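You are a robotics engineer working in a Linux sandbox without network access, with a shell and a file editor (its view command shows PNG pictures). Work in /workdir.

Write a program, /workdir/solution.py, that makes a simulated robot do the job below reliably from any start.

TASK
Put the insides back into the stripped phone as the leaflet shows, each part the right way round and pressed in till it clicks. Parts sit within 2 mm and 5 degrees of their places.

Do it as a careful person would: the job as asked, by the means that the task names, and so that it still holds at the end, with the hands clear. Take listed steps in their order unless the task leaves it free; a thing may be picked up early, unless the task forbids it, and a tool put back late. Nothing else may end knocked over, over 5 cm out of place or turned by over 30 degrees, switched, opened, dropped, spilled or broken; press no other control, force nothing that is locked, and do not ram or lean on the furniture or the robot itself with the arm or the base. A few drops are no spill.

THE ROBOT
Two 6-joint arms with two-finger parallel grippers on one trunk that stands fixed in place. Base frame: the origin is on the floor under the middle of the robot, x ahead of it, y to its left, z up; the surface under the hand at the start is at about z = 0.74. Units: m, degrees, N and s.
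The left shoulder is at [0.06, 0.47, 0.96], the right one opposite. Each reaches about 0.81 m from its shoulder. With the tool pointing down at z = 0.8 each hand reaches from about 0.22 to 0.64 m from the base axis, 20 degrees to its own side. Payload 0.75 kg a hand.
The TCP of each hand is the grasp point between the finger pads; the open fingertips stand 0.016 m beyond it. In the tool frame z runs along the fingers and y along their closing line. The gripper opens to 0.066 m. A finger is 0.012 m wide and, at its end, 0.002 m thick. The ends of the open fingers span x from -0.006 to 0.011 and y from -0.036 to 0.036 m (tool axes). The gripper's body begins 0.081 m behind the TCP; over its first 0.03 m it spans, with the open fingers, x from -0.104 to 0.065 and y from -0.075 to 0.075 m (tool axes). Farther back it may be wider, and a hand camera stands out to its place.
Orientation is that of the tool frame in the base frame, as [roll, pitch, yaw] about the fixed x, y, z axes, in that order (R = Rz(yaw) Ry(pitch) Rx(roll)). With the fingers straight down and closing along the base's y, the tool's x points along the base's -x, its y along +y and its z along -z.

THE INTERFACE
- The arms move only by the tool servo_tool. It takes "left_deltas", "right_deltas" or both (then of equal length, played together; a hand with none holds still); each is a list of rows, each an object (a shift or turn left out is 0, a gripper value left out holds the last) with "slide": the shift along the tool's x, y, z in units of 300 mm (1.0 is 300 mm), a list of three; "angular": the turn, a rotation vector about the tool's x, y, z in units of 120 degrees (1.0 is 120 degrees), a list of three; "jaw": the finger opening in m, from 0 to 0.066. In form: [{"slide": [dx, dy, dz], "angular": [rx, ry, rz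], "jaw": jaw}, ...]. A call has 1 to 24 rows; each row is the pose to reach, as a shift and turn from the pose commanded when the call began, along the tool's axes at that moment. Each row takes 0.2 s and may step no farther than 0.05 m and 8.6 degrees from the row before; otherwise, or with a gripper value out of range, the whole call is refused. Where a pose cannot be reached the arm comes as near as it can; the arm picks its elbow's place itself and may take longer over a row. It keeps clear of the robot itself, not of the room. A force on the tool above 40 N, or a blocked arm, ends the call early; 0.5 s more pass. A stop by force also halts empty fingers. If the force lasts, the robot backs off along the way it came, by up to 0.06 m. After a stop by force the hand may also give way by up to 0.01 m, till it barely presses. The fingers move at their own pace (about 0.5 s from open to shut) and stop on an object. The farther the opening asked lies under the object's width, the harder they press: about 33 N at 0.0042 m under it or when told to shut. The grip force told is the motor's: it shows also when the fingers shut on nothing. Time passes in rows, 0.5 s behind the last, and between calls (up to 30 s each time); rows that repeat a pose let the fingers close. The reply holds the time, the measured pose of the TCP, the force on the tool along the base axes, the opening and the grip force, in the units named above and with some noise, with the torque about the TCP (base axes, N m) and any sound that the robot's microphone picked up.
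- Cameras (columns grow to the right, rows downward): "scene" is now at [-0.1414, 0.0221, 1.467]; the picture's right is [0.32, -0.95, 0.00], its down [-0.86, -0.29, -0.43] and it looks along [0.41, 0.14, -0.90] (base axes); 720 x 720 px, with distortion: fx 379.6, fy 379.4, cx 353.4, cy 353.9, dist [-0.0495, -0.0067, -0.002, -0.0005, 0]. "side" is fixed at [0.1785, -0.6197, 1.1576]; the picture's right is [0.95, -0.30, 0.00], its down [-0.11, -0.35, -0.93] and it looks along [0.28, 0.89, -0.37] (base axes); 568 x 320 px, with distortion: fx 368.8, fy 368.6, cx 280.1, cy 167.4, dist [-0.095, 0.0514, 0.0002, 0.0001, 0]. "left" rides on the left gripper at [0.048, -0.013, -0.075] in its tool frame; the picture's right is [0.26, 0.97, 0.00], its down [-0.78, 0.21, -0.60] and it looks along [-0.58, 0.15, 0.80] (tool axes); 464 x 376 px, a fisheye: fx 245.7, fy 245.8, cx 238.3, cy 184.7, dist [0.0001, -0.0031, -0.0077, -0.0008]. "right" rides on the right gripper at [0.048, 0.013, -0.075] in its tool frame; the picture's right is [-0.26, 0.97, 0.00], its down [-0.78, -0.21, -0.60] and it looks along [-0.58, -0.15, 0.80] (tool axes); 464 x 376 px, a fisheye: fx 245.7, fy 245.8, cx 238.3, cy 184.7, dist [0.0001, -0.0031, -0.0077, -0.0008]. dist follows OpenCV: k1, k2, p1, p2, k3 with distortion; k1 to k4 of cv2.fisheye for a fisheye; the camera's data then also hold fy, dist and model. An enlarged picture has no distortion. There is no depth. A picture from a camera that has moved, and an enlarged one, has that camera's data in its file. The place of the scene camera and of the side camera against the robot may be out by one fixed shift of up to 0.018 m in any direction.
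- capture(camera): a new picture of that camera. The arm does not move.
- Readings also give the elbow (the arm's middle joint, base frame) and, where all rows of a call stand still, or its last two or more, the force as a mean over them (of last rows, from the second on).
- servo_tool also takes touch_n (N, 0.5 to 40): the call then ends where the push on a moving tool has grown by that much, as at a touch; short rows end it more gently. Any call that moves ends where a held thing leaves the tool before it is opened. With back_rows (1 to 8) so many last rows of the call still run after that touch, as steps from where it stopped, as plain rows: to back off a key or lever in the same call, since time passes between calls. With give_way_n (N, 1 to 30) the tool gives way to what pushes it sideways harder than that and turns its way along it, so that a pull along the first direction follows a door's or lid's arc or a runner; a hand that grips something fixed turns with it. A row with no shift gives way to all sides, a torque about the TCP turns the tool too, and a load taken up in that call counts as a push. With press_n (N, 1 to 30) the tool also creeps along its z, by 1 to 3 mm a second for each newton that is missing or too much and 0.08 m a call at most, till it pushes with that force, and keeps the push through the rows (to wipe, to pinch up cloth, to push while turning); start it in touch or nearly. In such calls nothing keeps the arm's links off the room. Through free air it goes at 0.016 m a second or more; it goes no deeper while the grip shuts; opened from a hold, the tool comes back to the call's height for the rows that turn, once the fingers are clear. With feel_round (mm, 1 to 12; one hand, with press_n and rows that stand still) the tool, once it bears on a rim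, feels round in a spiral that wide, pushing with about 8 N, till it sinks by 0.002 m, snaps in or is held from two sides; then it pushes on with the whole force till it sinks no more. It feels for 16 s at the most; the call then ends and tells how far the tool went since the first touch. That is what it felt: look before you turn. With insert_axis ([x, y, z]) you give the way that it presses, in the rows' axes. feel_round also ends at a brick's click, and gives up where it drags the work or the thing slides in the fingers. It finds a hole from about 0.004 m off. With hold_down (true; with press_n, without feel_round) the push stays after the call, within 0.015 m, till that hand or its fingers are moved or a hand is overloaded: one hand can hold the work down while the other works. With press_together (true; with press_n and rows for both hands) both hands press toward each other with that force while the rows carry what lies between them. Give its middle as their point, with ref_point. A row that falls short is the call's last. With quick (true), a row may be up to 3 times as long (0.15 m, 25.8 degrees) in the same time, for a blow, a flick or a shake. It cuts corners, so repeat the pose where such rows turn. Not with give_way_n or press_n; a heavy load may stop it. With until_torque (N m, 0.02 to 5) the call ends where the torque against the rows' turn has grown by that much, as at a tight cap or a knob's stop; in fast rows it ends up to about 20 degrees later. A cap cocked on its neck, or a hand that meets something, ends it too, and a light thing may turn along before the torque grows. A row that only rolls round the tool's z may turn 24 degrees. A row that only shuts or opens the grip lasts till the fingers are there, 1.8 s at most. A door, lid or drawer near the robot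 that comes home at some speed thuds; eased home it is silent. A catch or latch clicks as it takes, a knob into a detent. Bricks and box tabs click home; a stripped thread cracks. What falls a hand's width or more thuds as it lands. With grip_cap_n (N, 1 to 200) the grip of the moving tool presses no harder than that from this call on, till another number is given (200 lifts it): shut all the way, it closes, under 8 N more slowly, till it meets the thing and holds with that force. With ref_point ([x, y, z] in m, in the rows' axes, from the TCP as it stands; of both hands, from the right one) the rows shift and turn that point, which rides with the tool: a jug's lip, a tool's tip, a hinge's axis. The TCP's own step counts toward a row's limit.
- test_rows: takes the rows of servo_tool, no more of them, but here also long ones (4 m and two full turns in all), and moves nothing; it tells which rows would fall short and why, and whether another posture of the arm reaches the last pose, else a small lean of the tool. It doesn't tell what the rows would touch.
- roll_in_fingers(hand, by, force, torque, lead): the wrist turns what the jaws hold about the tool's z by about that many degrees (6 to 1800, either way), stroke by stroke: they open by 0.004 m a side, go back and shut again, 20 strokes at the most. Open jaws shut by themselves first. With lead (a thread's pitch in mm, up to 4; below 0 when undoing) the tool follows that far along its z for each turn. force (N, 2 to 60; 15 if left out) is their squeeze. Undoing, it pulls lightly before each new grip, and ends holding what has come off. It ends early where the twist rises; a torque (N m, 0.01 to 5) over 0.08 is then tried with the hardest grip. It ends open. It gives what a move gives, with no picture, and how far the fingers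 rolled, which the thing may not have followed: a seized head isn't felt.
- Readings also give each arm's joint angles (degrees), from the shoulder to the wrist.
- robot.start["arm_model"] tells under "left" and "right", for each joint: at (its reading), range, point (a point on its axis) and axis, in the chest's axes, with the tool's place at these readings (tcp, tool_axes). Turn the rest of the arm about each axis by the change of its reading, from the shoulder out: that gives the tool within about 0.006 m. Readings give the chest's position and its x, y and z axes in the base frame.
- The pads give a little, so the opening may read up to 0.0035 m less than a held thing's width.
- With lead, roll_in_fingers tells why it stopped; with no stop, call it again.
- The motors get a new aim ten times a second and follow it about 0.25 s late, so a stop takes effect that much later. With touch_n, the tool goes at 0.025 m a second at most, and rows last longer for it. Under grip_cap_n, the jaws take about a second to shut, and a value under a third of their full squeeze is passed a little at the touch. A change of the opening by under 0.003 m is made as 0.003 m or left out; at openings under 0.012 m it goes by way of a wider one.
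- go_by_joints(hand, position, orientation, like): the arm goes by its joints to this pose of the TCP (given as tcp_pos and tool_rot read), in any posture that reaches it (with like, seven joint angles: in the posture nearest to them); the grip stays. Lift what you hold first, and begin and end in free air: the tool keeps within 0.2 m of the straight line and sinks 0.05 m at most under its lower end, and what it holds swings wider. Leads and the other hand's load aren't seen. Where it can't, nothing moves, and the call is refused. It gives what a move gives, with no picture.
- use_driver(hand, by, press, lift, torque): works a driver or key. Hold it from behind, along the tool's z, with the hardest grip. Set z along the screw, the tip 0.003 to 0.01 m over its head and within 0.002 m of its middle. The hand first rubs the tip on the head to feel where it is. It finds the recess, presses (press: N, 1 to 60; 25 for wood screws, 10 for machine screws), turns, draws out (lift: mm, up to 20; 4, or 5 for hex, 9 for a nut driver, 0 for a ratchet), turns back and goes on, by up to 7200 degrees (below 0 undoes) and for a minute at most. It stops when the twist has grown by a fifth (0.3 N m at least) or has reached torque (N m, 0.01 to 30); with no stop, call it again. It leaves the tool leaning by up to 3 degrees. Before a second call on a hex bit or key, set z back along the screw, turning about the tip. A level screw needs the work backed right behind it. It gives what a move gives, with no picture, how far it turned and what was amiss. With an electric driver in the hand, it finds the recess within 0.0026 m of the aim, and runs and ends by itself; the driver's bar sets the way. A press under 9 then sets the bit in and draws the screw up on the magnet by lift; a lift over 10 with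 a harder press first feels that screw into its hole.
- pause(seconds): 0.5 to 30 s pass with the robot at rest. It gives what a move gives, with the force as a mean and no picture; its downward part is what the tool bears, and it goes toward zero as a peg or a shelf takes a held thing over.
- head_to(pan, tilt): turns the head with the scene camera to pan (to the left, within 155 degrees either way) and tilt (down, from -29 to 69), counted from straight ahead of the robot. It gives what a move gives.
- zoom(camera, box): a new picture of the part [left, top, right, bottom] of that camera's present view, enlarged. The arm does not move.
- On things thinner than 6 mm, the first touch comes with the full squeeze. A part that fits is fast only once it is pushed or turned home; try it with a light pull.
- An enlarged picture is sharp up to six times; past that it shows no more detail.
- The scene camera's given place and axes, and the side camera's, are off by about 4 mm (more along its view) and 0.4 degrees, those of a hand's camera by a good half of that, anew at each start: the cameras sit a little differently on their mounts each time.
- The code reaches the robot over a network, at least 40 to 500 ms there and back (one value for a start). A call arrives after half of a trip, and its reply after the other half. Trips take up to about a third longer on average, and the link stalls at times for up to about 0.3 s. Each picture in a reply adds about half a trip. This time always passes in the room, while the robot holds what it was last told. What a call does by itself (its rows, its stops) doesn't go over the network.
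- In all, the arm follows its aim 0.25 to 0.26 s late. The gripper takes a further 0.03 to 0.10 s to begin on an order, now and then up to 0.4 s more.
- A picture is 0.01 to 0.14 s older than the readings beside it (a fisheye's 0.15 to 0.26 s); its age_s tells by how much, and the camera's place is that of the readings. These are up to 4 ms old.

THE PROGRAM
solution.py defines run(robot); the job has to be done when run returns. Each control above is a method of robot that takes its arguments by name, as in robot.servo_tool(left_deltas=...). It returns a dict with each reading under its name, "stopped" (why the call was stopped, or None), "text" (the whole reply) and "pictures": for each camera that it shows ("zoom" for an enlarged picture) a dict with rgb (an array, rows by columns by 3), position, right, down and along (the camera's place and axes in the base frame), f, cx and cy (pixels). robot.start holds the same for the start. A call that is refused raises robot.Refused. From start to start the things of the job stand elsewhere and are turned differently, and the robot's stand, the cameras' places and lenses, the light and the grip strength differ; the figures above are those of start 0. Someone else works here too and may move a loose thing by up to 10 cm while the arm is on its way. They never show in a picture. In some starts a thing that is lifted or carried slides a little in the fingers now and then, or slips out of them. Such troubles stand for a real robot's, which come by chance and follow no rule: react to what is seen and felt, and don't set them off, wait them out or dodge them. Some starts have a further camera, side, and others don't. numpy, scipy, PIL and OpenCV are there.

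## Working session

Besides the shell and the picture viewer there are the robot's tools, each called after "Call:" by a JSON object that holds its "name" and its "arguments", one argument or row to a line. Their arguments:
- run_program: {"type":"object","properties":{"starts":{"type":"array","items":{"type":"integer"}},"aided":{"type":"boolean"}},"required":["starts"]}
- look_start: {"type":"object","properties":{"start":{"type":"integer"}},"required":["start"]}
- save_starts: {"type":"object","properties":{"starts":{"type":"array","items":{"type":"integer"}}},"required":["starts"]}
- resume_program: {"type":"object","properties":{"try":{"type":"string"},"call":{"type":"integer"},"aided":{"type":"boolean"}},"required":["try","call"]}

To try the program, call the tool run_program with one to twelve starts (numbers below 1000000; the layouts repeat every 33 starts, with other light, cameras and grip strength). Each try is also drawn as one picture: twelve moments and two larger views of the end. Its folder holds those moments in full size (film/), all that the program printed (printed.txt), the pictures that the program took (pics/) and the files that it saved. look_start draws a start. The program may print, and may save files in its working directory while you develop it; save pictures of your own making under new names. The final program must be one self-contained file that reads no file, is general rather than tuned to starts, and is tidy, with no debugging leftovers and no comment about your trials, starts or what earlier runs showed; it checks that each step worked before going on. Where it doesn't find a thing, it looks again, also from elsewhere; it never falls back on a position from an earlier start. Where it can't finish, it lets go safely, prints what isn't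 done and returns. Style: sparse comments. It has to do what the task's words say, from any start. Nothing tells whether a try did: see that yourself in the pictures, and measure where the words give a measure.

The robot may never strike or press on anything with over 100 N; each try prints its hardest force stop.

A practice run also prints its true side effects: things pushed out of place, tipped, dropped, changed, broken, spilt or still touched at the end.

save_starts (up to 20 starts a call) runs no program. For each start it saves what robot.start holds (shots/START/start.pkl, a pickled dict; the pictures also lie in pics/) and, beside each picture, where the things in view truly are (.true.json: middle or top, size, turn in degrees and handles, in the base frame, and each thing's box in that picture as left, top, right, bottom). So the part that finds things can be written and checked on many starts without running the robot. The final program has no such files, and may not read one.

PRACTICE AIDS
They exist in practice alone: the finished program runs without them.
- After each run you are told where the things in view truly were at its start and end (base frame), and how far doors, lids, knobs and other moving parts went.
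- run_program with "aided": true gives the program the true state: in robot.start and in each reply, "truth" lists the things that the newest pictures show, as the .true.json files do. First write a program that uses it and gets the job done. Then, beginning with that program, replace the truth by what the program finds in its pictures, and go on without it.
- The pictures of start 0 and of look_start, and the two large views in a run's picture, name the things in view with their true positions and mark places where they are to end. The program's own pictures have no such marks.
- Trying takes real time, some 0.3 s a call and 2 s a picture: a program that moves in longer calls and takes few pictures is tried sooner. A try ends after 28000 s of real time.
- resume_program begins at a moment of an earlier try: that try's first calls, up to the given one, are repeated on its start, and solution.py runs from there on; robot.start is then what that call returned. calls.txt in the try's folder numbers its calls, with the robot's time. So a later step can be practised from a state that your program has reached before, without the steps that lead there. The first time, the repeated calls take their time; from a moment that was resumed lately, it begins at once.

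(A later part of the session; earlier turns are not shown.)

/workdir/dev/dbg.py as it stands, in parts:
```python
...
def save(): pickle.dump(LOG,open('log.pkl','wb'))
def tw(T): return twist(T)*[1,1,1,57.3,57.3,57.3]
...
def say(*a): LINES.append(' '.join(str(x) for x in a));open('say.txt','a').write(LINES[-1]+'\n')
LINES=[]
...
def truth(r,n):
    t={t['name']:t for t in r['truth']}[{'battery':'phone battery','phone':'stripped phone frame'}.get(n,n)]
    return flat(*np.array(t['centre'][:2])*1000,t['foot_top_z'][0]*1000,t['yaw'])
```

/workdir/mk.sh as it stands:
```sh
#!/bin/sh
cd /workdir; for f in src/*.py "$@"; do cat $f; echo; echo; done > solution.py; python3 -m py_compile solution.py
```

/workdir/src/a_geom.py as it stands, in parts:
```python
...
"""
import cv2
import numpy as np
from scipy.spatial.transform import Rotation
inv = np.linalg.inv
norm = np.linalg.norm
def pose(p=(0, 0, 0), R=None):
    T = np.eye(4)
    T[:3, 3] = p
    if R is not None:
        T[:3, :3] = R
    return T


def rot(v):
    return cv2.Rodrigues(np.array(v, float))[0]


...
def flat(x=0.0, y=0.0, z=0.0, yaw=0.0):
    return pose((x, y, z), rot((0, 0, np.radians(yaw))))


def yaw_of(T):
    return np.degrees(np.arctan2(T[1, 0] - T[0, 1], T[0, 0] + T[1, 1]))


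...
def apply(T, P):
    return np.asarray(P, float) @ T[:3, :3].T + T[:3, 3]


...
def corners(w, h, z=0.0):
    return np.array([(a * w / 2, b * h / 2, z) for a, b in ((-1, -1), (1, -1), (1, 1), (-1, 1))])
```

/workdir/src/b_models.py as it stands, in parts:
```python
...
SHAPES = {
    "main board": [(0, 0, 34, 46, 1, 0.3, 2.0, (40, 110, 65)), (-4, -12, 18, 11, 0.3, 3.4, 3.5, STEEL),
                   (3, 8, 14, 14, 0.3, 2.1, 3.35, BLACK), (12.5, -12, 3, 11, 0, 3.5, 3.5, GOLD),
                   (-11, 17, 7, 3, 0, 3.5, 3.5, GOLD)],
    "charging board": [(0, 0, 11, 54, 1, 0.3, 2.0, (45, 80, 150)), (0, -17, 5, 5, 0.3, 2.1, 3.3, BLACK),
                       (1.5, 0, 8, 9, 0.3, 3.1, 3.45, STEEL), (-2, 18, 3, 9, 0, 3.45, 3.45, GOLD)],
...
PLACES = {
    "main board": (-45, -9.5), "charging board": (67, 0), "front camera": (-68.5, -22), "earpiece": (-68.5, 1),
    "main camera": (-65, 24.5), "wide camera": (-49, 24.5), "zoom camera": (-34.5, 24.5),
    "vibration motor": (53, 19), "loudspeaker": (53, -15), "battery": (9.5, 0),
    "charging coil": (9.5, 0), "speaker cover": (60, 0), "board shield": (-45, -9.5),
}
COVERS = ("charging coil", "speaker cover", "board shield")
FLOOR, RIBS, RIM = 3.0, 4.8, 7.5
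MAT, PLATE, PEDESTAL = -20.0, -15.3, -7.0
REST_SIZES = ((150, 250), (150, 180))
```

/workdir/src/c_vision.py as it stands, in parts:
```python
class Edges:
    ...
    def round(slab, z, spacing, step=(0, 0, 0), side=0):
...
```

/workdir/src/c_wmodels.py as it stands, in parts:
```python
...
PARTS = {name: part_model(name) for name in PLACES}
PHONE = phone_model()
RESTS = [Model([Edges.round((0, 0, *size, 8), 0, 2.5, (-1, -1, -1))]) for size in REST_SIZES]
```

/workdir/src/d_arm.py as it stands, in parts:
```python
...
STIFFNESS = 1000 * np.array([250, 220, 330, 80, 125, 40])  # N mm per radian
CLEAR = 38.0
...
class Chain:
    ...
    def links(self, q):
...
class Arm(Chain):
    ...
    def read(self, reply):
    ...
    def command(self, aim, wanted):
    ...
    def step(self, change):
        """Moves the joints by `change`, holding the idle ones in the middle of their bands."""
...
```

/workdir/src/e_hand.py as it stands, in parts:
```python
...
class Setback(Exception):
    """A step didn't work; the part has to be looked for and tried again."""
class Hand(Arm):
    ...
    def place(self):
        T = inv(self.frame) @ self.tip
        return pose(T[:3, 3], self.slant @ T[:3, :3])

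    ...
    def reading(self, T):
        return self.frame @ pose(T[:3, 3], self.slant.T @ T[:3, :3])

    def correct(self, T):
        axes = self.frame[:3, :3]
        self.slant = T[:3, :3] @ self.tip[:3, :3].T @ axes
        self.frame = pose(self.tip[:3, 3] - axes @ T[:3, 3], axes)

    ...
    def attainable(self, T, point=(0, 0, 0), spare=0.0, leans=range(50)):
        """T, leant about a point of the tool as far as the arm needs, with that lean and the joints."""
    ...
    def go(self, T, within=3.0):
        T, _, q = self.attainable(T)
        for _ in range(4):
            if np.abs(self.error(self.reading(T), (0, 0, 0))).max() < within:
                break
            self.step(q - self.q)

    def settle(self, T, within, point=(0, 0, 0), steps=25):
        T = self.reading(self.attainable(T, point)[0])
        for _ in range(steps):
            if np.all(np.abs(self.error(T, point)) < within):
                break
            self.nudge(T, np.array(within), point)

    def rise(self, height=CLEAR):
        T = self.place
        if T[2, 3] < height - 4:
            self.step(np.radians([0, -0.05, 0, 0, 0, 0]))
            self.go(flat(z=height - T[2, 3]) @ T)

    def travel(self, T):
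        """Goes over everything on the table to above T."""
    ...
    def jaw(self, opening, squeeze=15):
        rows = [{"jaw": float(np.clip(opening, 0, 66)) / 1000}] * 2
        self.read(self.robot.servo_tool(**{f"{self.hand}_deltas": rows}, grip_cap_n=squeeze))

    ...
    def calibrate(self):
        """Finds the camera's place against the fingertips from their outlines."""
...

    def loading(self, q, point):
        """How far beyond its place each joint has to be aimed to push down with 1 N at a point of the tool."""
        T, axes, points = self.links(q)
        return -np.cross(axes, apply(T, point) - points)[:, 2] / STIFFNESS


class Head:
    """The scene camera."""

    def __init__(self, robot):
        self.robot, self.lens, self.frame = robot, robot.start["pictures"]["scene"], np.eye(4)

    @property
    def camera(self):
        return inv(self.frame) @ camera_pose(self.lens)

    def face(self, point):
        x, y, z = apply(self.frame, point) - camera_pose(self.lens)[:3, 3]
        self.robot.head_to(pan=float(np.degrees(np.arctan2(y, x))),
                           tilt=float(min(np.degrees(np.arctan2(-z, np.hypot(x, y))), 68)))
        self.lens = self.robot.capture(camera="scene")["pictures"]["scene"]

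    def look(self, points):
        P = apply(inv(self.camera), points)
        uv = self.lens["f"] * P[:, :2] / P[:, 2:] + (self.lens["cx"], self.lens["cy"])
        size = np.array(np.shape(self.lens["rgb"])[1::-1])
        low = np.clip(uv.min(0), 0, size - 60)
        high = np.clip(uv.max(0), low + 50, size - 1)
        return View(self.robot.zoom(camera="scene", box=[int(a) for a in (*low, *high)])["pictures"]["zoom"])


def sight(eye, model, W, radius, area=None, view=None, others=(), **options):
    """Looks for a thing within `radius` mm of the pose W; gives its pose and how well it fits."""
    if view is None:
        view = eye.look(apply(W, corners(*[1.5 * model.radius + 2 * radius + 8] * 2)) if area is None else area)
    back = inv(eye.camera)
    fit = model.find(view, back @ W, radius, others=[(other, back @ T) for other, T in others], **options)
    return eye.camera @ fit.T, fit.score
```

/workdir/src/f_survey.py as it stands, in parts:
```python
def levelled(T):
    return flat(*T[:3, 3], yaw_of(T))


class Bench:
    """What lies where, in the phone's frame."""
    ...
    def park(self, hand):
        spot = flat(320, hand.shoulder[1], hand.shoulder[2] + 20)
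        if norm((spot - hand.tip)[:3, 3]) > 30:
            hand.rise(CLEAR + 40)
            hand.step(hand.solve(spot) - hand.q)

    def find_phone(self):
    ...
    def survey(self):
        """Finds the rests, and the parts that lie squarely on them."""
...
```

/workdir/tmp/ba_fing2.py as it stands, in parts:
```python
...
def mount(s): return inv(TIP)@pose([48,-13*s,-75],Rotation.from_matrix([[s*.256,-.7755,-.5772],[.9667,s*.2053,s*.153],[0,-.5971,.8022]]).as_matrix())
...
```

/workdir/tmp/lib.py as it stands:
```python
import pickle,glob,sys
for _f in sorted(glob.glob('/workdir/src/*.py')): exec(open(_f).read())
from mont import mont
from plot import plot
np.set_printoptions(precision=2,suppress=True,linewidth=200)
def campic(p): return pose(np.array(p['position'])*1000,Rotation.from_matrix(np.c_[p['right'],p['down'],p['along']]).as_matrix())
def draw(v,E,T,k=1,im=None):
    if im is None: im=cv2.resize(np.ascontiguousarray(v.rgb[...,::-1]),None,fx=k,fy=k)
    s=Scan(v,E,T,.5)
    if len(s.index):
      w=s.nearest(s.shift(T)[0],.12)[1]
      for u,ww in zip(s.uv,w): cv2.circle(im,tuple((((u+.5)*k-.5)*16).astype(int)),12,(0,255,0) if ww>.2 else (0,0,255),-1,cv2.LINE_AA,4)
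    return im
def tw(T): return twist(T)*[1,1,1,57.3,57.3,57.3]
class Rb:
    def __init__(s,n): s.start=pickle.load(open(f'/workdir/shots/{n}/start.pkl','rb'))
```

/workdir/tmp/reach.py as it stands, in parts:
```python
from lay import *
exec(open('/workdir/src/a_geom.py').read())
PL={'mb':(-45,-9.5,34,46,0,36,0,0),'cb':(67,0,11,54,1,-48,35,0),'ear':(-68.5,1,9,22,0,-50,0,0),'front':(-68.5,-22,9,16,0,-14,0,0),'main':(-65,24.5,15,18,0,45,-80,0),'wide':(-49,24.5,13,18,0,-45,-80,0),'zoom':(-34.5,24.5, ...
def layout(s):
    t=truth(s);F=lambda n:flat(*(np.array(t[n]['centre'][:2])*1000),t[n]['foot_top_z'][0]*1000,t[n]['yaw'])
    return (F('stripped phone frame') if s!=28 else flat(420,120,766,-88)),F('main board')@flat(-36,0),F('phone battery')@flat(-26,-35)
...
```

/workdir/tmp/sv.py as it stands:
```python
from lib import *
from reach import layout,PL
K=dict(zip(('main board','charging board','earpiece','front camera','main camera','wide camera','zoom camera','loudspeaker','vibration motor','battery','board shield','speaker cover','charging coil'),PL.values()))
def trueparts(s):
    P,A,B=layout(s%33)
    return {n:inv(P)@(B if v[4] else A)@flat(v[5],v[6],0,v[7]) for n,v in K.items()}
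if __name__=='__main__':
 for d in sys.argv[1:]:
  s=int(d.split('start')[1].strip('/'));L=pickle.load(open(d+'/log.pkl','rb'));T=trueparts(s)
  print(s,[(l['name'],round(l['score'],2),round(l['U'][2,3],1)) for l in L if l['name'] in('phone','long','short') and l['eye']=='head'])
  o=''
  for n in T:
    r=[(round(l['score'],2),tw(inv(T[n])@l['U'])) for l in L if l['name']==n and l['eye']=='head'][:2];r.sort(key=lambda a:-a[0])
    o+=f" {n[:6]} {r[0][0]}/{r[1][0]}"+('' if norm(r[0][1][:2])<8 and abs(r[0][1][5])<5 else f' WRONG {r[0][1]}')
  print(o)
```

View /workdir/tmp/m.png

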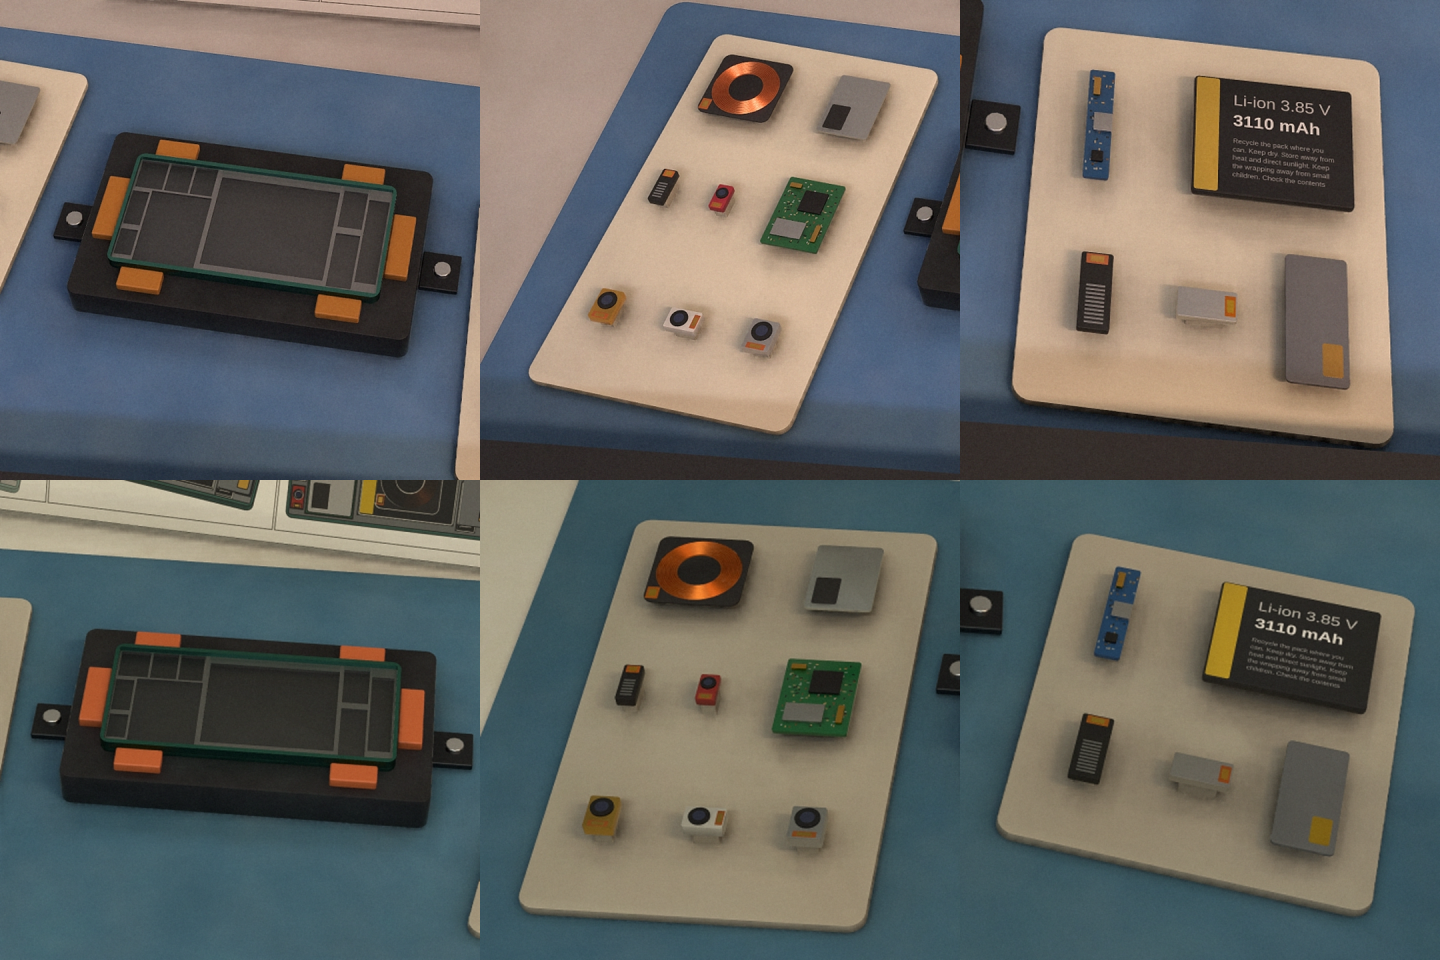

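```bash
cd /workdir/tmp && python3 - <<'E'
from reach import *
np.set_printoptions(precision=0,suppress=True)
import collections
c=collections.defaultdict(list)
for s in range(33):
    t=truth(s);P,A,B=layout(s)
    for n,th in t.items():
        if any(k in n for k in('leaf','card','mat','sheet','stand')) and 'centre' in th: c[n].append((s,apply(inv(P),np.array(th['centre'])*1000),np.array(th['size'])*1000,th.get('yaw',0)-yaw_of(P)))
    c['A'].append((s,(inv(P)@A)[:3,3],0,yaw_of(inv(P)@A)));c['B'].append((s,(inv(P)@B)[:3,3],0,yaw_of(inv(P)@B)))
for n,v in c.items():
    p=np.array([a[1] for a in v]);print(n,len(v),p.min(0),p.max(0),v[0][2],round(min(a[3] for a in v)),round(max(a[3] for a in v)))
print(truth(0)['long parts rest'],truth(0)['main board'])
E
```

```text
A 33 [-226.  -53.   -7.] [-193.   -4.   -7.] 0 -8 9
B 33 [190. -84.  -7.] [228.  15.  -7.] 0 -14 12
{'name': 'long parts rest', 'centre': [0.419, 0.354, 0.747], 'size': [0.15, 0.25, 0.013], 'yaw': -85.0, 'tilt': 0, 'foot_top_z': [0.74, 0.753], 'box': [170, 23, 285, 171]} {'name': 'main board', 'centre': [0.423, 0.318, 0.755], 'size': [0.034, 0.046, 0.004], 'yaw': -85.0, 'tilt': 0, 'foot_top_z': [0.753, 0.757], 'box': [185, 86, 209, 116]}
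```

```bash
cd /workdir && cat > src/f_plan.py <<'E'
def body(name):
    """A part's width, length and the height of its sides."""
    slab = SHAPES[name][0]
    return slab[2], slab[3], max(slab[6], 1.5)


def height(name):
    return max(slab[6] for slab in SHAPES[name])


def seat(name):
    return flat(*PLACES[name], COVERS.get(name, FLOOR))


def block(name, W):
    return W, *body(name)[:2], W[2, 3] + height(name)


# What the hand must keep out of, as (pose, width, length, top); the last stands for all behind the mat.
FIXTURES = [(flat(), 178, 100, RIBS), (flat(), 190, 112, -0.5), (flat(), 244, 26, -13), (flat(), 3000, 3000, MAT),
            *[(flat(0, 35.7 * side), 152, 2.6, RIM) for side in (-1, 1)],
            *[(flat(75 * side), 2.1, 74, RIM) for side in (-1, 1)], (flat(0, 650), 3000, 1000, 300)]


def overlap(points, obstacles, margin):
    """How far points have to be raised to clear the obstacles; negative where there is room under them."""
    depth = -np.inf
    for T, w, h, top in obstacles:
        local = np.abs((points - T[:3, 3]) @ T[:3, :3])
        inside = (local[:, 0] < w / 2 + margin) & (local[:, 1] < h / 2 + margin)
        if inside.any():
            depth = max(depth, top - points[inside, 2].min())
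    return depth


def hand_overlap(T, span, gap, obstacles):
    """The same for a hand at T whose fingers open by `gap` from `span`."""
    up, along, across = np.meshgrid([0, 1, 2, 4, 7, 12, 20, 30], np.linspace(0, 1, 7), np.linspace(0, 1, 4))
    inner, outer = span / 2 + 0.1 * up, (span + gap) / 2 + 1.6 + 0.47 * up
    points = np.stack([-5 - 0.19 * up + along * (10 + 0.54 * up), inner + across * (outer - inner), up], -1)
    fingers = np.vstack([points.reshape(-1, 3) * (1, side, 1) for side in (-1, 1)])
    palm = [(x, y, z) for x, half, z in ((108, 30, 97), (30, 75, 85), (-60, 75, 80)) for y in (-half, 0, half)]
    return max(overlap(apply(T, fingers), obstacles, 0.3), overlap(apply(T, palm), obstacles, 15) + 4)


class Grasp:
    """A way to hold a part; it leans away from the hand's camera, about the line of closing."""

    def __init__(self, name, yaw, lean, share):
        w, h, self.top = body(name)
        self.name, self.lean = name, lean
        self.span, length = (h, w) if yaw % 180 == 0 else (w, h)
        self.offset = share * min(max(length / 2 - 6, 0), 20)
        corner = (self.offset + max(5 - lean / 6, 1), 0, 0)
        self.low = flat(yaw=yaw) @ pose(corner, rot((0, np.radians(lean), 0))) @ flat(-5)


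class Move:
    """One hand's carrying of a part from `start` to `goal`, with a cost for how awkward it is."""

    def __init__(self, hand, grasp, start, goal, obstacles):
        self.hand, self.grasp, self.goal = hand, grasp, goal
        self.cost = (max(grasp.lean - 10, 0) / 18) ** 2 + (grasp.offset / 25) ** 2 + abs(grasp.lean - 10) / 100
        for W, leans in ((start, (0, 2)), (goal, (0, 2, 4, 7, 10, 14))):
            _, lean, q = hand.attainable(W @ grasp.low, spare=8, leans=leans)
            self.cost += lean * (0.25 + grasp.span / 100) + 5 * (abs(q[5]) > 2.85) + max(0.45 - abs(q[4]), 0) * 4
        best = grasp.top - 2.2
        wanted = hand_overlap(goal @ grasp.low, grasp.span, LET_GO, obstacles) + 0.5
        options = []
        for gap in (min(10, 66 - grasp.span), 5, 2.5):
            lowest = hand_overlap(start @ grasp.low, grasp.span, gap, obstacles) + 0.2
            level = max(min(max(wanted, 0.3), best), lowest)
            cost = (10 - gap) / 20 + max(level - best, 0) ** 2 + 20 * (level > grasp.top - 0.5)
            options.append((cost + 0.1 * max(wanted - level, 0) ** 2, gap, level))
        cost, self.gap, level = min(options)
        self.cost += cost
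        self.T = flat(z=level) @ grasp.low


def best_move(hands, name, start, goal, obstacles):
    moves = []
    for hand, yaw, share in itertools.product(hands, (0, 90, 180, 270), (0, 0.5, 1)):
        cost = np.inf
        for lean in range(0, 41, 5):
            try:
                moves.append(Move(hand, Grasp(name, yaw, lean, share), start, goal, obstacles))
            except Setback:
                continue
            if moves[-1].cost > cost:
                break
            cost = moves[-1].cost
    return min(moves, key=lambda move: move.cost, default=None)
E
python3 - <<'E'
s=open('/workdir/src/b_models.py').read()
s=s.replace('COVERS = ("charging coil", "speaker cover", "board shield")','COVERS = {"charging coil": 7.3, "speaker cover": 6.6, "board shield": 6.6}')
s+='LET_GO = 3.0\n'
open('/workdir/src/b_models.py','w').write(s)
s=open('/workdir/src/a_geom.py').read()
s=s.replace('import cv2\n','import itertools\n\nimport cv2\n')
open('/workdir/src/a_geom.py','w').write(s)
E
cat >> src/f_survey.py <<'E'

    def obstacles(self, name):
        plates = [(self.rests[rest], *size, PLATE) for rest, size in zip(RESTS, REST_SIZES) if rest in self.rests]
        return FIXTURES + plates + [block(other, W) for other, W in {**self.loose, **self.seated}.items() if other != name]

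    def others(self, name=None):
        return [(PARTS[other], W) for other, W in self.seated.items() if other != name]

    def route(self, name):
        """The best next move: to the part's seat, or to a spot on the mat where the other hand can take it."""
        start, obstacles = self.loose[name], self.obstacles(name)
        goal = flat(z=DROP if name not in COVERS else 2.2) @ seat(name)
        best = best_move(self.hands, name, start, goal, obstacles)
        cost = best.cost if best else np.inf
        for x, y in ((0, -150), (50, -150), (25, -105)):
            if cost < 2:
                break
            spot = flat(x, y, MAT)
            second = best_move(self.hands, name, spot, goal, obstacles)
            first = second and best_move(self.hands, name, start, flat(z=1) @ spot, obstacles)
            if first and first.cost + second.cost + 1.5 < cost:
                best, cost = first, first.cost + second.cost + 1.5
                first.then = second
        if not best:
            raise Setback("no hand can carry it")
        return best
E
echo 'DROP = 2.9' >> src/b_models.py
cd tmp && cat > pl.py <<'E'
from sv import *
import time
def bench(s):
    B=Bench(Rb(s));P,A,C=layout(s)
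    for h in B.hands: h.frame=P
    B.loose=trueparts(s);B.rests={RESTS[0]:flat(z=-8.3)@inv(P)@A,RESTS[1]:flat(z=-8.3)@inv(P)@C}
    return B
def ms(m): return f'{m.hand.hand[0]}{yaw_of(m.T):.0f}/{m.grasp.lean}/{m.grasp.offset:.0f}={m.cost:.1f}'+('>'+ms(m.then) if hasattr(m,'then') else '')
if __name__=='__main__':
 for s in map(int,sys.argv[1:]):
    B=bench(s);o='';t=time.time()
    for n in PLACES:
        try: o+=f' {n[:2]}{n.split()[-1][:2]}:'+ms(B.route(n))
        except Setback: o+=f' {n}:NONE'
        del B.loose[n];B.seated[n]=seat(n)
    print(s,round(time.time()-t),o)
E
python3 pl.py 4 0 13 3 7 32 27 1 16
```

```text
4 2  mabo:l90/10/0=0.0 chbo:r0/10/0=0.0 frca:l0/10/0=0.0 eaea:l0/10/0=0.0 maca:l0/10/0=0.0 wica:l0/10/0=0.0 zoca:l0/10/0=0.0 vimo:r0/20/0=0.4 lolo:l-90/10/0=0.0 baba:r0/25/10=1.1 chco:l-90/10/0=0.0 spco:r0/10/0=0.0 bosh:l-90/10/0=0.0
0 2  mabo:l90/10/0=0.0 chbo:l180/15/0=0.1 frca:l0/10/0=0.0 eaea:l0/10/0=0.0 maca:l0/10/0=0.0 wica:l0/10/0=0.0 zoca:l0/10/0=0.0 vimo:l90/15/0=0.1>l-90/10/0=0.0 lolo:l-90/10/0=0.0 baba:r0/15/0=0.2>l0/10/0=0.1 chco:l-90/10/0=0.0 spco:l180/25/6=0.9 bosh:l-90/10/0=0.0
13 2  mabo:l90/10/0=0.0 chbo:l180/30/0=1.4 frca:l0/10/0=0.0 eaea:l0/10/0=0.0 maca:l0/10/0=0.0 wica:l0/10/0=0.0 zoca:l0/10/0=0.0 vimo:l180/30/0=1.4 lolo:l-90/10/0=0.0 baba:r0/10/0=0.1>l0/10/0=0.1 chco:l-90/10/8=0.1 spco:l180/30/3=1.5 bosh:l-90/10/0=0.0
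3 4  mabo:l90/10/0=0.0 chbo:r0/10/0=0.0>l180/15/0=0.3 frca:l0/10/0=0.0 eaea:l0/10/0=0.0 maca:l0/10/0=0.0 wica:l180/10/0=0.0 zoca:l180/10/0=0.0 vimo:r0/10/0=0.0>l-90/15/3=0.1 lolo:l180/15/0=0.2 baba:r0/15/10=0.4>l180/10/0=0.1 chco:l-90/10/0=0.0 spco:r0/10/0=0.0>l180/15/0=0.9 bosh:l-90/10/0=0.0
7 4  mabo:l-90/10/0=0.0 chbo:r0/40/0=4.7>l-90/20/10=1.1 frca:l0/10/0=0.0 eaea:l0/10/0=0.0 maca:l180/10/0=0.0 wica:l180/10/0=0.0 zoca:l180/10/0=0.0 vimo:l180/40/0=4.1 lolo:l-90/20/0=0.4 baba:r0/25/0=0.9>l180/10/0=0.1 chco:l180/10/0=0.0 spco:r0/25/0=0.8>l-90/20/0=1.2 bosh:l-90/10/0=0.0
32 4  mabo:l-90/10/0=0.0 chbo:r-90/25/20=4.5 frca:l180/10/0=0.0 eaea:l180/10/0=0.0 maca:l-90/10/0=0.0 wica:l180/15/0=0.1 zoca:l-90/15/0=0.2 vimo:r0/10/0=0.0>l-90/35/6=3.0 lolo:l180/30/0=1.5 baba:r0/10/0=0.1>l-90/15/10=0.5 chco:l-90/15/8=0.2 spco:r0/10/0=0.0>l-90/30/20=2.9 bosh:l-90/10/0=0.0
27 3  mabo:l-90/10/0=0.0 charging board:NONE frca:l180/10/0=0.0 eaea:l-90/10/0=0.0 maca:l-90/15/2=0.1 wica:l-90/20/0=1.0 zoca:l-90/25/0=0.9 vimo:r-90/20/6=3.1>l-90/40/6=5.8 lolo:l-90/35/11=3.1 baba:r0/25/10=1.1>l-90/25/10=1.3 chco:l-90/20/17=0.9 spco:r0/25/6=0.9>l-90/40/10=5.0 bosh:l-90/15/0=0.1
1 1  mabo:l-90/10/0=0.0 chbo:r0/15/0=0.1 frca:l180/10/0=0.0 eaea:l-90/10/0=0.0 maca:l-90/15/0=0.1 wica:l-90/20/0=0.8 zoca:l-90/25/0=0.9 vimo:r-90/25/0=0.8 lolo:r-90/15/0=0.1 baba:r0/30/0=1.5 chco:l-90/25/8=1.0 spco:r0/15/0=0.1 bosh:l-90/15/0=0.1
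16 4  mabo:l-90/20/8=0.5 charging board:NONE frca:l-90/15/0=0.1 eaea:l-90/20/2=0.4 maca:l-90/30/0=1.5 wica:l-90/35/2=3.1 zoca:l-90/35/0=3.0 vibration motor:NONE lolo:r0/20/0=0.4>l-90/35/11=7.7 baba:r0/20/0=0.5>l-90/40/10=5.3 chco:l-90/40/8=5.2 speaker cover:NONE bosh:l-90/20/8=0.5
```

```bash
cd /workdir && cat > src/g_job.py <<'E'
ROUGH, NEAR, FINE = (1, 1, 1, 1.2, 1.2, 1.5), (0.5, 0.5, 0.35, 0.8, 0.8, 1), (0.17, 0.17, 0.35, 0.8, 0.8, 0.35)
SCALES = (0.92, 0.96, 1.0, 1.04, 1.09)


class Job(Bench):
    def approach(self, hand, T):
        for other in self.hands:
            if other is not hand:
                self.park(other)
        if not hand.calibrated:
            hand.jaw(66)
            hand.travel(flat(z=CLEAR + 40 - T[2, 3]) @ T)
            hand.calibrate()
            self.bearings(hand)
        hand.travel(T)

    def bearings(self, hand, others=()):
        """Corrects the hand's readings by the nearest of the phone and the rests."""
        marks = sorted([(PHONE, flat()), *self.rests.items()], key=lambda mark: norm((mark[1] - hand.place)[:2, 3]))
        for model, W in marks[:2]:
            seen, score = sight(hand, model, W, 35, others=[*self.others(), *others], slack=(10, 3), scales=(0.9, 1, 1.1))
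            if score > 0.5:
                hand.correct(W @ inv(seen) @ hand.place)
                return True
        return False

    def fix(self, hand, name, W):
        """The same from close by, by the phone's edges round a part's seat; the part is at W."""
        area = apply(flat(*np.multiply(PLACES[name], 0.8), RIBS), corners(105, 95))
        seen, score = sight(hand, PHONE, flat(), 2.5, area, others=[*self.others(name), (PARTS[name], W)], slack=(5, 1))
        if score < 0.5:
            raise Setback("the phone's edges aren't where they should be")
        hand.correct(inv(seen) @ hand.place)

    def inspect(self, hand, name, W, radius):
        W, score = sight(hand, PARTS[name], W, radius, others=self.others(name), scales=SCALES, slack=(10, 0.3))
        if score < 0.4:
            raise Setback("it isn't where it was")
        return W

    def pick(self, name, move):
        """Takes the part and gives its pose in the tip's frame."""
        hand, W = move.hand, self.loose[name]
        self.approach(hand, W @ move.T)
        hand.jaw(move.grasp.span + move.gap)
        self.bearings(hand)
        W = self.inspect(hand, name, W, 12)
        hand.go(flat(z=12) @ W @ move.T)
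        hand.settle(flat(z=8) @ W @ move.T, ROUGH)
        W = self.inspect(hand, name, levelled(W), 3)
        hand.settle(W @ move.T, NEAR)
        self.loose[name] = W = self.inspect(hand, name, levelled(W), 2)
        held = inv(hand.place) @ W
        hand.jaw(0)
        if abs(hand.width + 0.6 - move.grasp.span) > 2.5:
            raise Setback("the grip missed")
        hand.rise()
        return held

    def in_hand(self, hand, name, held):
        now = inv(hand.place) @ self.inspect(hand, name, hand.place @ held, 2)
        ray = held[:3, 3] - hand.mount[:3, 3]
        now[:3, 3] -= 0.8 * ray * (ray @ (now - held)[:3, 3]) / (ray @ ray)
        return now

    def put(self, name, move, held):
        hand, span = move.hand, move.grasp.span
        hand.travel(move.goal @ inv(held))
        self.bearings(hand, [(PARTS[name], hand.place @ held)])
        if move.goal[2, 3] < 0:
            hand.go(flat(z=10) @ move.goal @ inv(held))
            hand.feel()
        else:
            for above, within in ((6, ROUGH), (1.5, NEAR), (0, FINE), (0, FINE), (0, FINE)):
                T = self.release_pose(name, move, held)
                if above > 2:
                    hand.go(flat(z=above + 4) @ T)
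                hand.settle(flat(z=above) @ T, within, held[:3, 3])
                held = self.in_hand(hand, name, held)
                self.fix(hand, name, hand.place @ held)
                error = hand.error(hand.reading(self.release_pose(name, move, held)), held[:3, 3])
                if np.all(np.abs(error) < 1.3 * np.array(FINE)):
                    break
        self.loose[name] = levelled(hand.place @ held)
        hand.jaw(hand.width + LET_GO + 0.2)
        hand.rise()

    def release_pose(self, name, move, held):
        T = move.hand.attainable(move.goal @ inv(held), held[:3, 3], spare=2)[0]
        lowest = apply(T @ held, corners(*body(name)[:2]))[:, 2].min()
        fingers = hand_overlap(T, move.grasp.span, LET_GO, self.obstacles(name))
        return flat(z=max(move.goal[2, 3] - lowest, fingers + 0.5)) @ T

    def press(self, name):
        spot = flat(z=height(name) + 1) @ seat(name)
        corner, options = np.array([5.0, 0, 0]), []
        for hand, yaw in itertools.product(self.hands, (0, 90, 180, 270)):
            try:
                T, lean, q = hand.attainable(spot @ flat(yaw=yaw) @ pose(R=rot((0, 0.17, 0))) @ pose(-corner), corner, 18)
            except Setback:
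                continue
            if hand_overlap(flat(z=0.5) @ T, 0, 0, self.obstacles(name)) < 0 and abs(q[5]) < 2.85:
                options.append((lean / 10 + np.abs(q - hand.q) @ (3, 1, 1, 0.3, 0.3, 0.3), hand, T))
        if not options:
            raise Setback("no hand can press it")
        _, hand, T = min(options, key=lambda option: option[0])
        self.approach(hand, T)
        hand.jaw(max(body(name)[:2]) + 15)
        self.bearings(hand, [(PARTS[name], seat(name))])
        hand.go(flat(z=10) @ T)
        hand.settle(flat(z=5) @ T, ROUGH, corner)
        self.fix(hand, name, seat(name))
        W = self.inspect(hand, name, flat(z=1) @ seat(name), 3)
        hand.jaw(0)
        clicked = hand.push(T, corner)
        hand.rise(T[2, 3] + 12)
        hand.jaw(max(body(name)[:2]) + 15)
        self.fix(hand, name, seat(name))
        W = self.inspect(hand, name, seat(name), 3)
        hand.rise()
        return clicked

    def fit(self, name):
        while True:
            move = self.route(name)
            self.put(name, move, self.pick(name, move))
            if move.goal[2, 3] > 0:
                break
        self.press(name)
        del self.loose[name]
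        self.seated[name] = seat(name)
E
python3 - <<'E'
s=open('/workdir/src/e_hand.py').read()
a=s.index('    def loading');b=s.index('class Head')
s=s[:a]+'''    def feel(self, depth=20):
        """Sinks till something bears the hand."""
        T, stalls = self.place, 0
        while stalls < 2 and self.place[2, 3] > T[2, 3] - depth:
            z = self.place[2, 3]
            self.step(self.attainable(flat(z=z - 1.5 - T[2, 3]) @ T)[2] - self.q)
            stalls = stalls + 1 if self.place[2, 3] > z - 0.3 else 0

    def push(self, T, point):
        """Sets a point of the tool down at pose T and bears straight down on it, harder till it clicks."""
        clicks = self.clicks
        self.settle(flat(z=1.5) @ T, (0.4, 0.4, 0.6, 1.5, 1.5, 3), point)
        self.step(self.attainable(flat(z=-0.5) @ T, point)[2] - self.q)
        rest, (tip, axes, points) = self.q - self.sag, self.links(self.q)
        load = -np.cross(axes, apply(tip, point) - points)[:, 2] / STIFFNESS
        for force in (10, 16, 22, 27, 31, 35):
            self.command(rest + force * load, np.zeros(6))
            if self.clicks > clicks or norm(self.force) > 35:
                break
        self.command(rest + 4 * load, np.zeros(6))
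        return self.clicks > clicks


'''+s[b:]
open('/workdir/src/e_hand.py','w').write(s)
E
cat >> dev/dbg.py <<'E'
NCALL=[0]
def wrapm(cls,n,before=None,after=None):
    f=getattr(cls,n)
    def g(self,*a,**k):
        if before: before(self,*a)
        r=f(self,*a,**k)
        if after: after(self,r,*a)
        return r
    setattr(cls,n,g)
def _rd(self,r,reply):
    NCALL[0]+=1
    x=[l for l in reply.get('text','').split('\n') if l.startswith('heard')]
    if x or reply.get('stopped'): say('  !! call',NCALL[0],'t',reply['t'],x,reply.get('stopped'))
wrapm(Arm,'read',after=_rd)
PUSH=[None]
def _cmd(self,r,aim,wanted):
    if PUSH[0] is not None and not wanted.any(): say('      F',self.force,'at',apply(self.place,PUSH[0][1])-apply(*PUSH[0]))
wrapm(Arm,'command',after=_cmd)
wrapm(Hand,'push',lambda s,T,p:PUSH.__setitem__(0,(T,p)),lambda s,r,*a:(PUSH.__setitem__(0,None),say('  == click',r)))
N0=[0]
wrapm(Hand,'settle',lambda s,*a:N0.__setitem__(0,NCALL[0]),lambda s,r,T,w,p=(0,0,0):NCALL[0]-N0[0]>14 and say('   settle',NCALL[0]-N0[0],s.error(s.reading(T),p)))
wrapm(Hand,'jaw',after=lambda s,r,o:o==0 and s.width>2 and say('  grip',round(s.width,1),s.squeeze))
wrapm(Hand,'feel',after=lambda s,r,*a:say('  feel',s.place[:3,3]))
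wrapm(Hand,'calibrate',after=lambda s,r:say('  calib',s.calibrated,s.mount[:3,3]))
def ms(m): return f'{m.hand.hand[0]} yaw{yaw_of(m.T):.0f} lean{m.grasp.lean} off{m.grasp.offset:.0f} h{(m.T-m.grasp.low)[2,3]:.1f} gap{m.gap:.0f} cost{m.cost:.1f} to {m.goal[:3,3]}'
wrapm(Job,'pick',lambda s,n,m:say('## PICK',n,ms(m),'t',m.hand.reply['t'],'real',round(time.time()-T0)),lambda s,r,n,m:say('  held',tw(m.T@r)))
wrapm(Job,'put',after=lambda s,r,n,m,h:say('  == released',tw(inv(seat(n))@s.loose[n])))
wrapm(Job,'press',lambda s,n:say('  PRESS'))
E
cat > dev/x4.py <<'E'
def run(robot):
    J=Job(robot)
    try:
        for h in J.hands: J.park(h)
        J.find_phone();J.survey()
        for n in PLACES:
            try: J.fit(n)
            except Setback as e:
                say('SETBACK',n,e);print('SETBACK',n,e);break
    finally: save();print(NCALL,NPIC,time.time()-T0,[l[-5:] for l in LINES if '== click' in l])
E
./mk.sh dev/dbg.py dev/x4.py
```

```text
(no output)
```

Call:
{"name": "run_program", "arguments": {
  "starts": [0],
  "aided": true
}}

```text
start 0: the program ran to its end; ended at 432 s after 548 calls; force stops 0; side effects: ph cam wide is still touched; picture: runs/025_start0/film.png
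truly, at the start (base frame, m): main board middle [0.423, 0.318, 0.755], turned -85.0 degrees; charging board middle [0.404, -0.053, 0.755], turned -86.0 degrees; earpiece middle [0.415, 0.403, 0.755], turned -85.0 degrees; front camera middle [0.418, 0.368, 0.756], turned -85.0 degrees; main camera middle [0.344, 0.302, 0.757], turned -85.0 degrees; wide camera middle [0.336, 0.391, 0.756], turned -85.0 degrees; zoom camera middle [0.34, 0.346, 0.756], turned 5.0 degrees; loudspeaker middle [0.324, -0.061, 0.755], turned -86.0 degrees; vibration motor middle [0.327, -0.106, 0.755], turned 4.0 degrees; phone battery middle [0.409, -0.127, 0.755], turned -86.0 degrees; board shield middle [0.502, 0.325, 0.754], turned -85.0 degrees; speaker cover middle [0.33, -0.15, 0.754], turned -86.0 degrees; charging coil middle [0.496, 0.395, 0.754], turned -85.0 degrees; stripped phone frame middle [0.44, 0.13, 0.764], turned -86.0 degrees; short parts rest middle [0.372, -0.103, 0.747], turned -86.0 degrees; long parts rest middle [0.419, 0.354, 0.747], turned -85.0 degrees
truly, at the end (base frame, m): main board middle [0.426, 0.174, 0.765], turned -85.0 degrees; charging board middle [0.445, 0.063, 0.765], turned -85.0 degrees; earpiece middle [0.435, 0.198, 0.766], turned -86.0 degrees; front camera middle [0.412, 0.197, 0.766], turned -86.0 degrees; main camera middle [0.459, 0.197, 0.767], turned -85.0 degrees; wide camera middle [0.46, 0.18, 0.77], turned -85.0 degrees; zoom camera middle [0.34, 0.346, 0.756], turned 5.0 degrees; loudspeaker middle [0.324, -0.061, 0.755], turned -86.0 degrees; vibration motor middle [0.327, -0.106, 0.755], turned 4.0 degrees; phone battery middle [0.409, -0.127, 0.755], turned -86.0 degrees; board shield middle [0.502, 0.325, 0.754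], turned -85.0 degrees; speaker cover middle [0.33, -0.15, 0.754], turned -86.0 degrees; charging coil middle [0.496, 0.395, 0.754], turned -85.0 degrees; stripped phone frame middle [0.439, 0.13, 0.764], turned -85.0 degrees; long parts rest middle [0.419, 0.354, 0.747], turned -85.0 degrees; leaflet middle [0.7, 0.099, 0.871], turned -89.0 degrees
SETBACK wide camera it isn't where it was
[440] [108] 370.2555375099182 [' True', ' True', ' True', ' True', ' True']
```

```bash
cd /workdir && grep -v ' h ' runs/025_start0/say.txt | sed 's/  */ /g' | awk '/PICK/{n++} n==1||n==2||n==6 || !/ v[0-9]/' | cut -c1-150
```

```text
## PICK main board l yaw90 lean10 off0 h-0.2 gap10 cost0.0 to [-45. -9.5 5.9] t 1.2 real 20
 calib True [-43.83 -12.53 92.95]
 v8 l long r35 s0.96 like1.00 [ -7.27 1.45 -10.12 -1.52 1.24 -1.73]
 v9 l long r35 s0.95 like1.00 [-0.18 -0.32 0.2 -0.11 -0.11 -0.08]
 v10 l main board r12 s0.74 like0.81 [-0.42 0.5 -0.07 0.19 0.03 0.06]
 v11 l main board r3 s0.70 like0.76 [ 0.28 -0.23 -0.12 0.13 -0.02 -0.09]
 v12 l main board r2 s0.69 like0.76 [ 0.1 0.03 0.07 0.09 -0.03 0.04]
 grip 33.3 12.7
 held [ 0.36 -0.36 -0.04 -0.32 -0.24 0.02]
 v13 l phone r35 s0.85 like1.00 [-1.94 3.33 0.16 0.46 0.35 0.23]
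 v14 l main board r2 s0.71 like0.77 [-0.37 -0.24 0.29 -0.15 -0.11 0.01]
 v15 l phone r2 s0.95 like1.00 [-0.3 0.02 0.11 -0.19 -0.19 -0.13]
 v16 l main board r2 s0.72 like0.76 [ 0.04 -0.36 -2.29 0.3 -0.26 -0.06]
 v17 l phone r2 s0.86 like1.00 [-0.1 -0.38 -0.67 0.92 0.41 0.2 ]
 v18 l main board r2 s0.68 like0.75 [-0.13 0.47 -1.76 -0.27 0.16 -0.07]
 v19 l phone r2 s0.89 like1.00 [-0.17 0.34 0.9 -1.03 -0.72 -0.3 ]
 v20 l main board r2 s0.71 like0.77 [-0.29 0.39 -1.43 -0.32 0. 0.04]
 v21 l phone r2 s0.82 like1.00 [ 0.19 0.63 0.27 -0.25 -0.38 0.09]
 settle 25 [ 0.2 -0.16 0.02 -0.3 0.3 0.13]
 v22 l main board r2 s0.71 like0.77 [-0.14 0.29 -1.08 -0.2 -0.05 0.02]
 v23 l phone r2 s0.84 like1.00 [ 0.14 0.02 0.35 -0.08 -0.12 0.05]
 == released [-0.34 -0.13 2.39 0. 0. -0.15]
 PRESS
 v24 l phone r35 s0.86 like1.00 [-0.56 0.2 -1.31 0.11 0.76 -0.04]
 v25 l phone r2 s0.89 like1.00 [-0.27 -0.25 0.98 -0.02 -0.46 -0.08]
 v26 l main board r3 s0.72 like0.77 [-0.22 0.15 -0.19 0.31 0.16 0.58]
 F [ 2.4 -1.5 7.6] at [ 0.25 -0.43 -0.11]
 !! call 89 t 97.5 ['heard: snap'] None
 F [ 0.9 0.7 12.4] at [ 0.15 -0.58 -1.12]
 F [-0.6 0.5 4.8] at [ 0.27 -0.59 -1.12]
 == click True
 v27 l phone r2 s0.90 like1.00 [ 0.06 0.1 -0.06 -0.03 -0.19 0.05]
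 v28 l main board r3 s0.67 like0.79 [ 0.15 -0.37 1.77 -0.3 0.26 0.21]
## PICK charging board l yaw180 lean15 off0 h-0.2 gap10 cost0.1 to [67. 0. 5.9] t 104.1 real 109
 v29 l short r35 s0.95 like1.00 [-0.18 1.43 0.37 1.59 0.98 0.12]
 v30 l charging board r12 s0.74 like0.81 [-0.49 -0.6 -1.1 0.18 0.12 -0.1 ]
 v31 l charging board r3 s0.75 like0.81 [ 0.36 0.05 1.25 -0.02 -0.1 0.12]
 v32 l charging board r2 s0.73 like0.79 [-0.04 -0.16 0.12 -0.01 -0.16 0.07]
 grip 53.4 12.8
 held [-0.03 -0.32 0.05 -0.45 0.6 -0.5 ]
 v33 l phone r35 s0.87 like1.00 [ 0.62 0.9 -4.43 -0.56 -0.34 -0.12]
 v34 l charging board r2 s0.70 like0.82 [-1.04 0.25 -1.05 0.03 0.02 -0.03]
 v35 l phone r2 s0.88 like1.00 [ 0.68 -0.39 -0.39 0.16 -1.06 -0.13]
 v36 l charging board r2 s0.74 like0.81 [-0.2 -0.07 -0.64 0.07 -0.03 0.07]
 v37 l phone r2 s0.88 like1.00 [ 0.13 0.19 -0.28 0.06 0.02 0.01]
 settle 25 [ 0.28 -0.07 0.44 0.62 0.7 0.26]
 v38 l charging board r2 s0.75 like0.82 [-0.06 -0.09 -0.82 0.06 -0.07 -0.11]
 v39 l phone r2 s0.84 like1.00 [ 0.33 -0.26 0.04 -0.08 0.05 -0.05]
 v40 l charging board r2 s0.76 like0.82 [-0.09 -0.07 -0.5 0. -0.08 0.02]
 v41 l phone r2 s0.85 like1.00 [ 0.01 0.03 0.28 -0.21 1.02 0.07]
 v42 l charging board r2 s0.65 like0.82 [-0.43 -0.31 -1.73 0.05 0.07 -0.02]
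 v43 l phone r2 s0.82 like1.00 [-0.49 0.13 0.2 0.03 0.31 -0.06]
 == released [ 0.28 -0.38 2.74 0. 0. 0.12]
 PRESS
 v44 l phone r35 s0.81 like1.00 [-0.46 0.98 0.67 -0.06 -0.08 0.27]
 v45 l phone r2 s0.78 like1.00 [ 0.43 -0.17 -0.23 0.2 -0.39 -0.01]
 v46 l charging board r3 s0.73 like0.83 [-0.12 -0.27 -0.35 0.15 0.22 -0.22]
 F [ 1.3 -1. 5.7] at [-0.36 -0.22 -0.12]
 !! call 189 t 191.8 ['heard: snap'] None
 F [ 2.8 -1.4 9.1] at [-1.12 -0.68 -1.13]
 F [-3. 2.6 0.6] at [-1.61 -1.21 -0.93]
 == click True
 v47 l phone r2 s0.87 like1.00 [-0.79 -0.3 -0.08 -0.2 0.43 -0.12]
 v48 l charging board r3 s0.71 like0.78 [0.24 0.14 1.66 0.11 0.25 0.09]
## PICK front camera l yaw0 lean10 off0 h0.4 gap10 cost0.0 to [-68.5 -22. 5.9] t 199.1 real 205
 grip 15.4 12.5
 held [-0.56 -0.37 0.03 0.2 0.34 -0.43]
 == released [ 0.08 0.11 3.29 0. 0. -0.17]
 PRESS
 F [-1.1 1.4 4.4] at [-0.58 -0.44 0.45]
 !! call 249 t 252.4 ['heard: snap'] None
 F [ 1.3 -0.6 7.2] at [-0.9 -0.82 -0.85]
 F [-2.2 2.5 0.3] at [-1.49 -1.24 -0.74]
 == click True
## PICK earpiece l yaw0 lean10 off0 h1.0 gap10 cost0.0 to [-68.5 1. 5.9] t 258.8 real 248
 grip 21.1 13.1
 held [ 0.43 0.18 0.86 0.49 0.03 -0.12]
 settle 16 [-0.17 0.13 0.19 0.73 0.49 0.17]
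 settle 17 [0.03 0.16 0.11 0.56 0.4 0.15]
 == released [-0.15 0.11 5.07 0. 0. -0.11]
 PRESS
 F [ 1.1 -0.6 5.2] at [0.05 0.56 0.24]
 !! call 331 t 327.1 ['heard: snap'] None
 F [-1.4 0.3 14.5] at [-0.16 0.19 -0.87]
 F [ 1.7 -0.4 6.8] at [-0.18 0.09 -0.87]
 == click True
## PICK main camera l yaw0 lean10 off0 h2.1 gap10 cost0.0 to [-65. 24.5 5.9] t 333.5 real 301
 grip 17.3 12.9
 held [ 0.58 0.42 0.08 -0.08 0.08 -0.09]
 == released [-0.12 -0.06 3.54 0. 0. -0.1 ]
 PRESS
 F [ 1.2 -0.4 3.7] at [0.72 0.42 0.06]
 F [ 1.4 -1.5 11. ] at [ 0.84 0.22 -0.84]
 !! call 403 t 395.2 ['heard: snap'] None
 F [-0.7 0.5 16.3] at [ 0.32 0.18 -1.44]
 F [-2. 1.4 0.9] at [-0.36 -0.15 -0.94]
 == click True
## PICK wide camera l yaw0 lean10 off0 h2.1 gap10 cost0.0 to [-49. 24.5 5.9] t 401.6 real 348
 v101 l long r35 s0.93 like1.00 [ 2.95 -3.52 -1.52 -0.99 -0.66 -0.41]
 v102 l wide camera r12 s0.69 like0.83 [-0.02 0.49 0.09 0.27 -0.01 0.02]
 v103 l wide camera r3 s0.55 like0.79 [ 0.22 -0.22 -0.1 0.03 -0.05 -0.1 ]
 v104 l wide camera r2 s0.59 like0.80 [-0.05 -0.04 -0.16 0.03 -0.02 -0.05]
 grip 17.3 13.0
 held [ 0.31 0.2 -0.17 0.08 0.61 -0.21]
 v105 l phone r35 s0.87 like1.00 [-1.93 2.53 0.04 0.94 0.06 0.21]
 v106 l wide camera r2 s0.54 like0.79 [-0.04 -0.31 -1.46 0.02 0.18 -0. ]
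 v107 l phone r2 s0.82 like1.00 [ 0.01 0.43 -0.02 -0.54 -0.14 0.07]
 v108 l wide camera r2 s0.39 like0.74 [-2.29 -0.91 7.1 -0.02 -0.01 0.07]
SETBACK wide camera it isn't where it was
```

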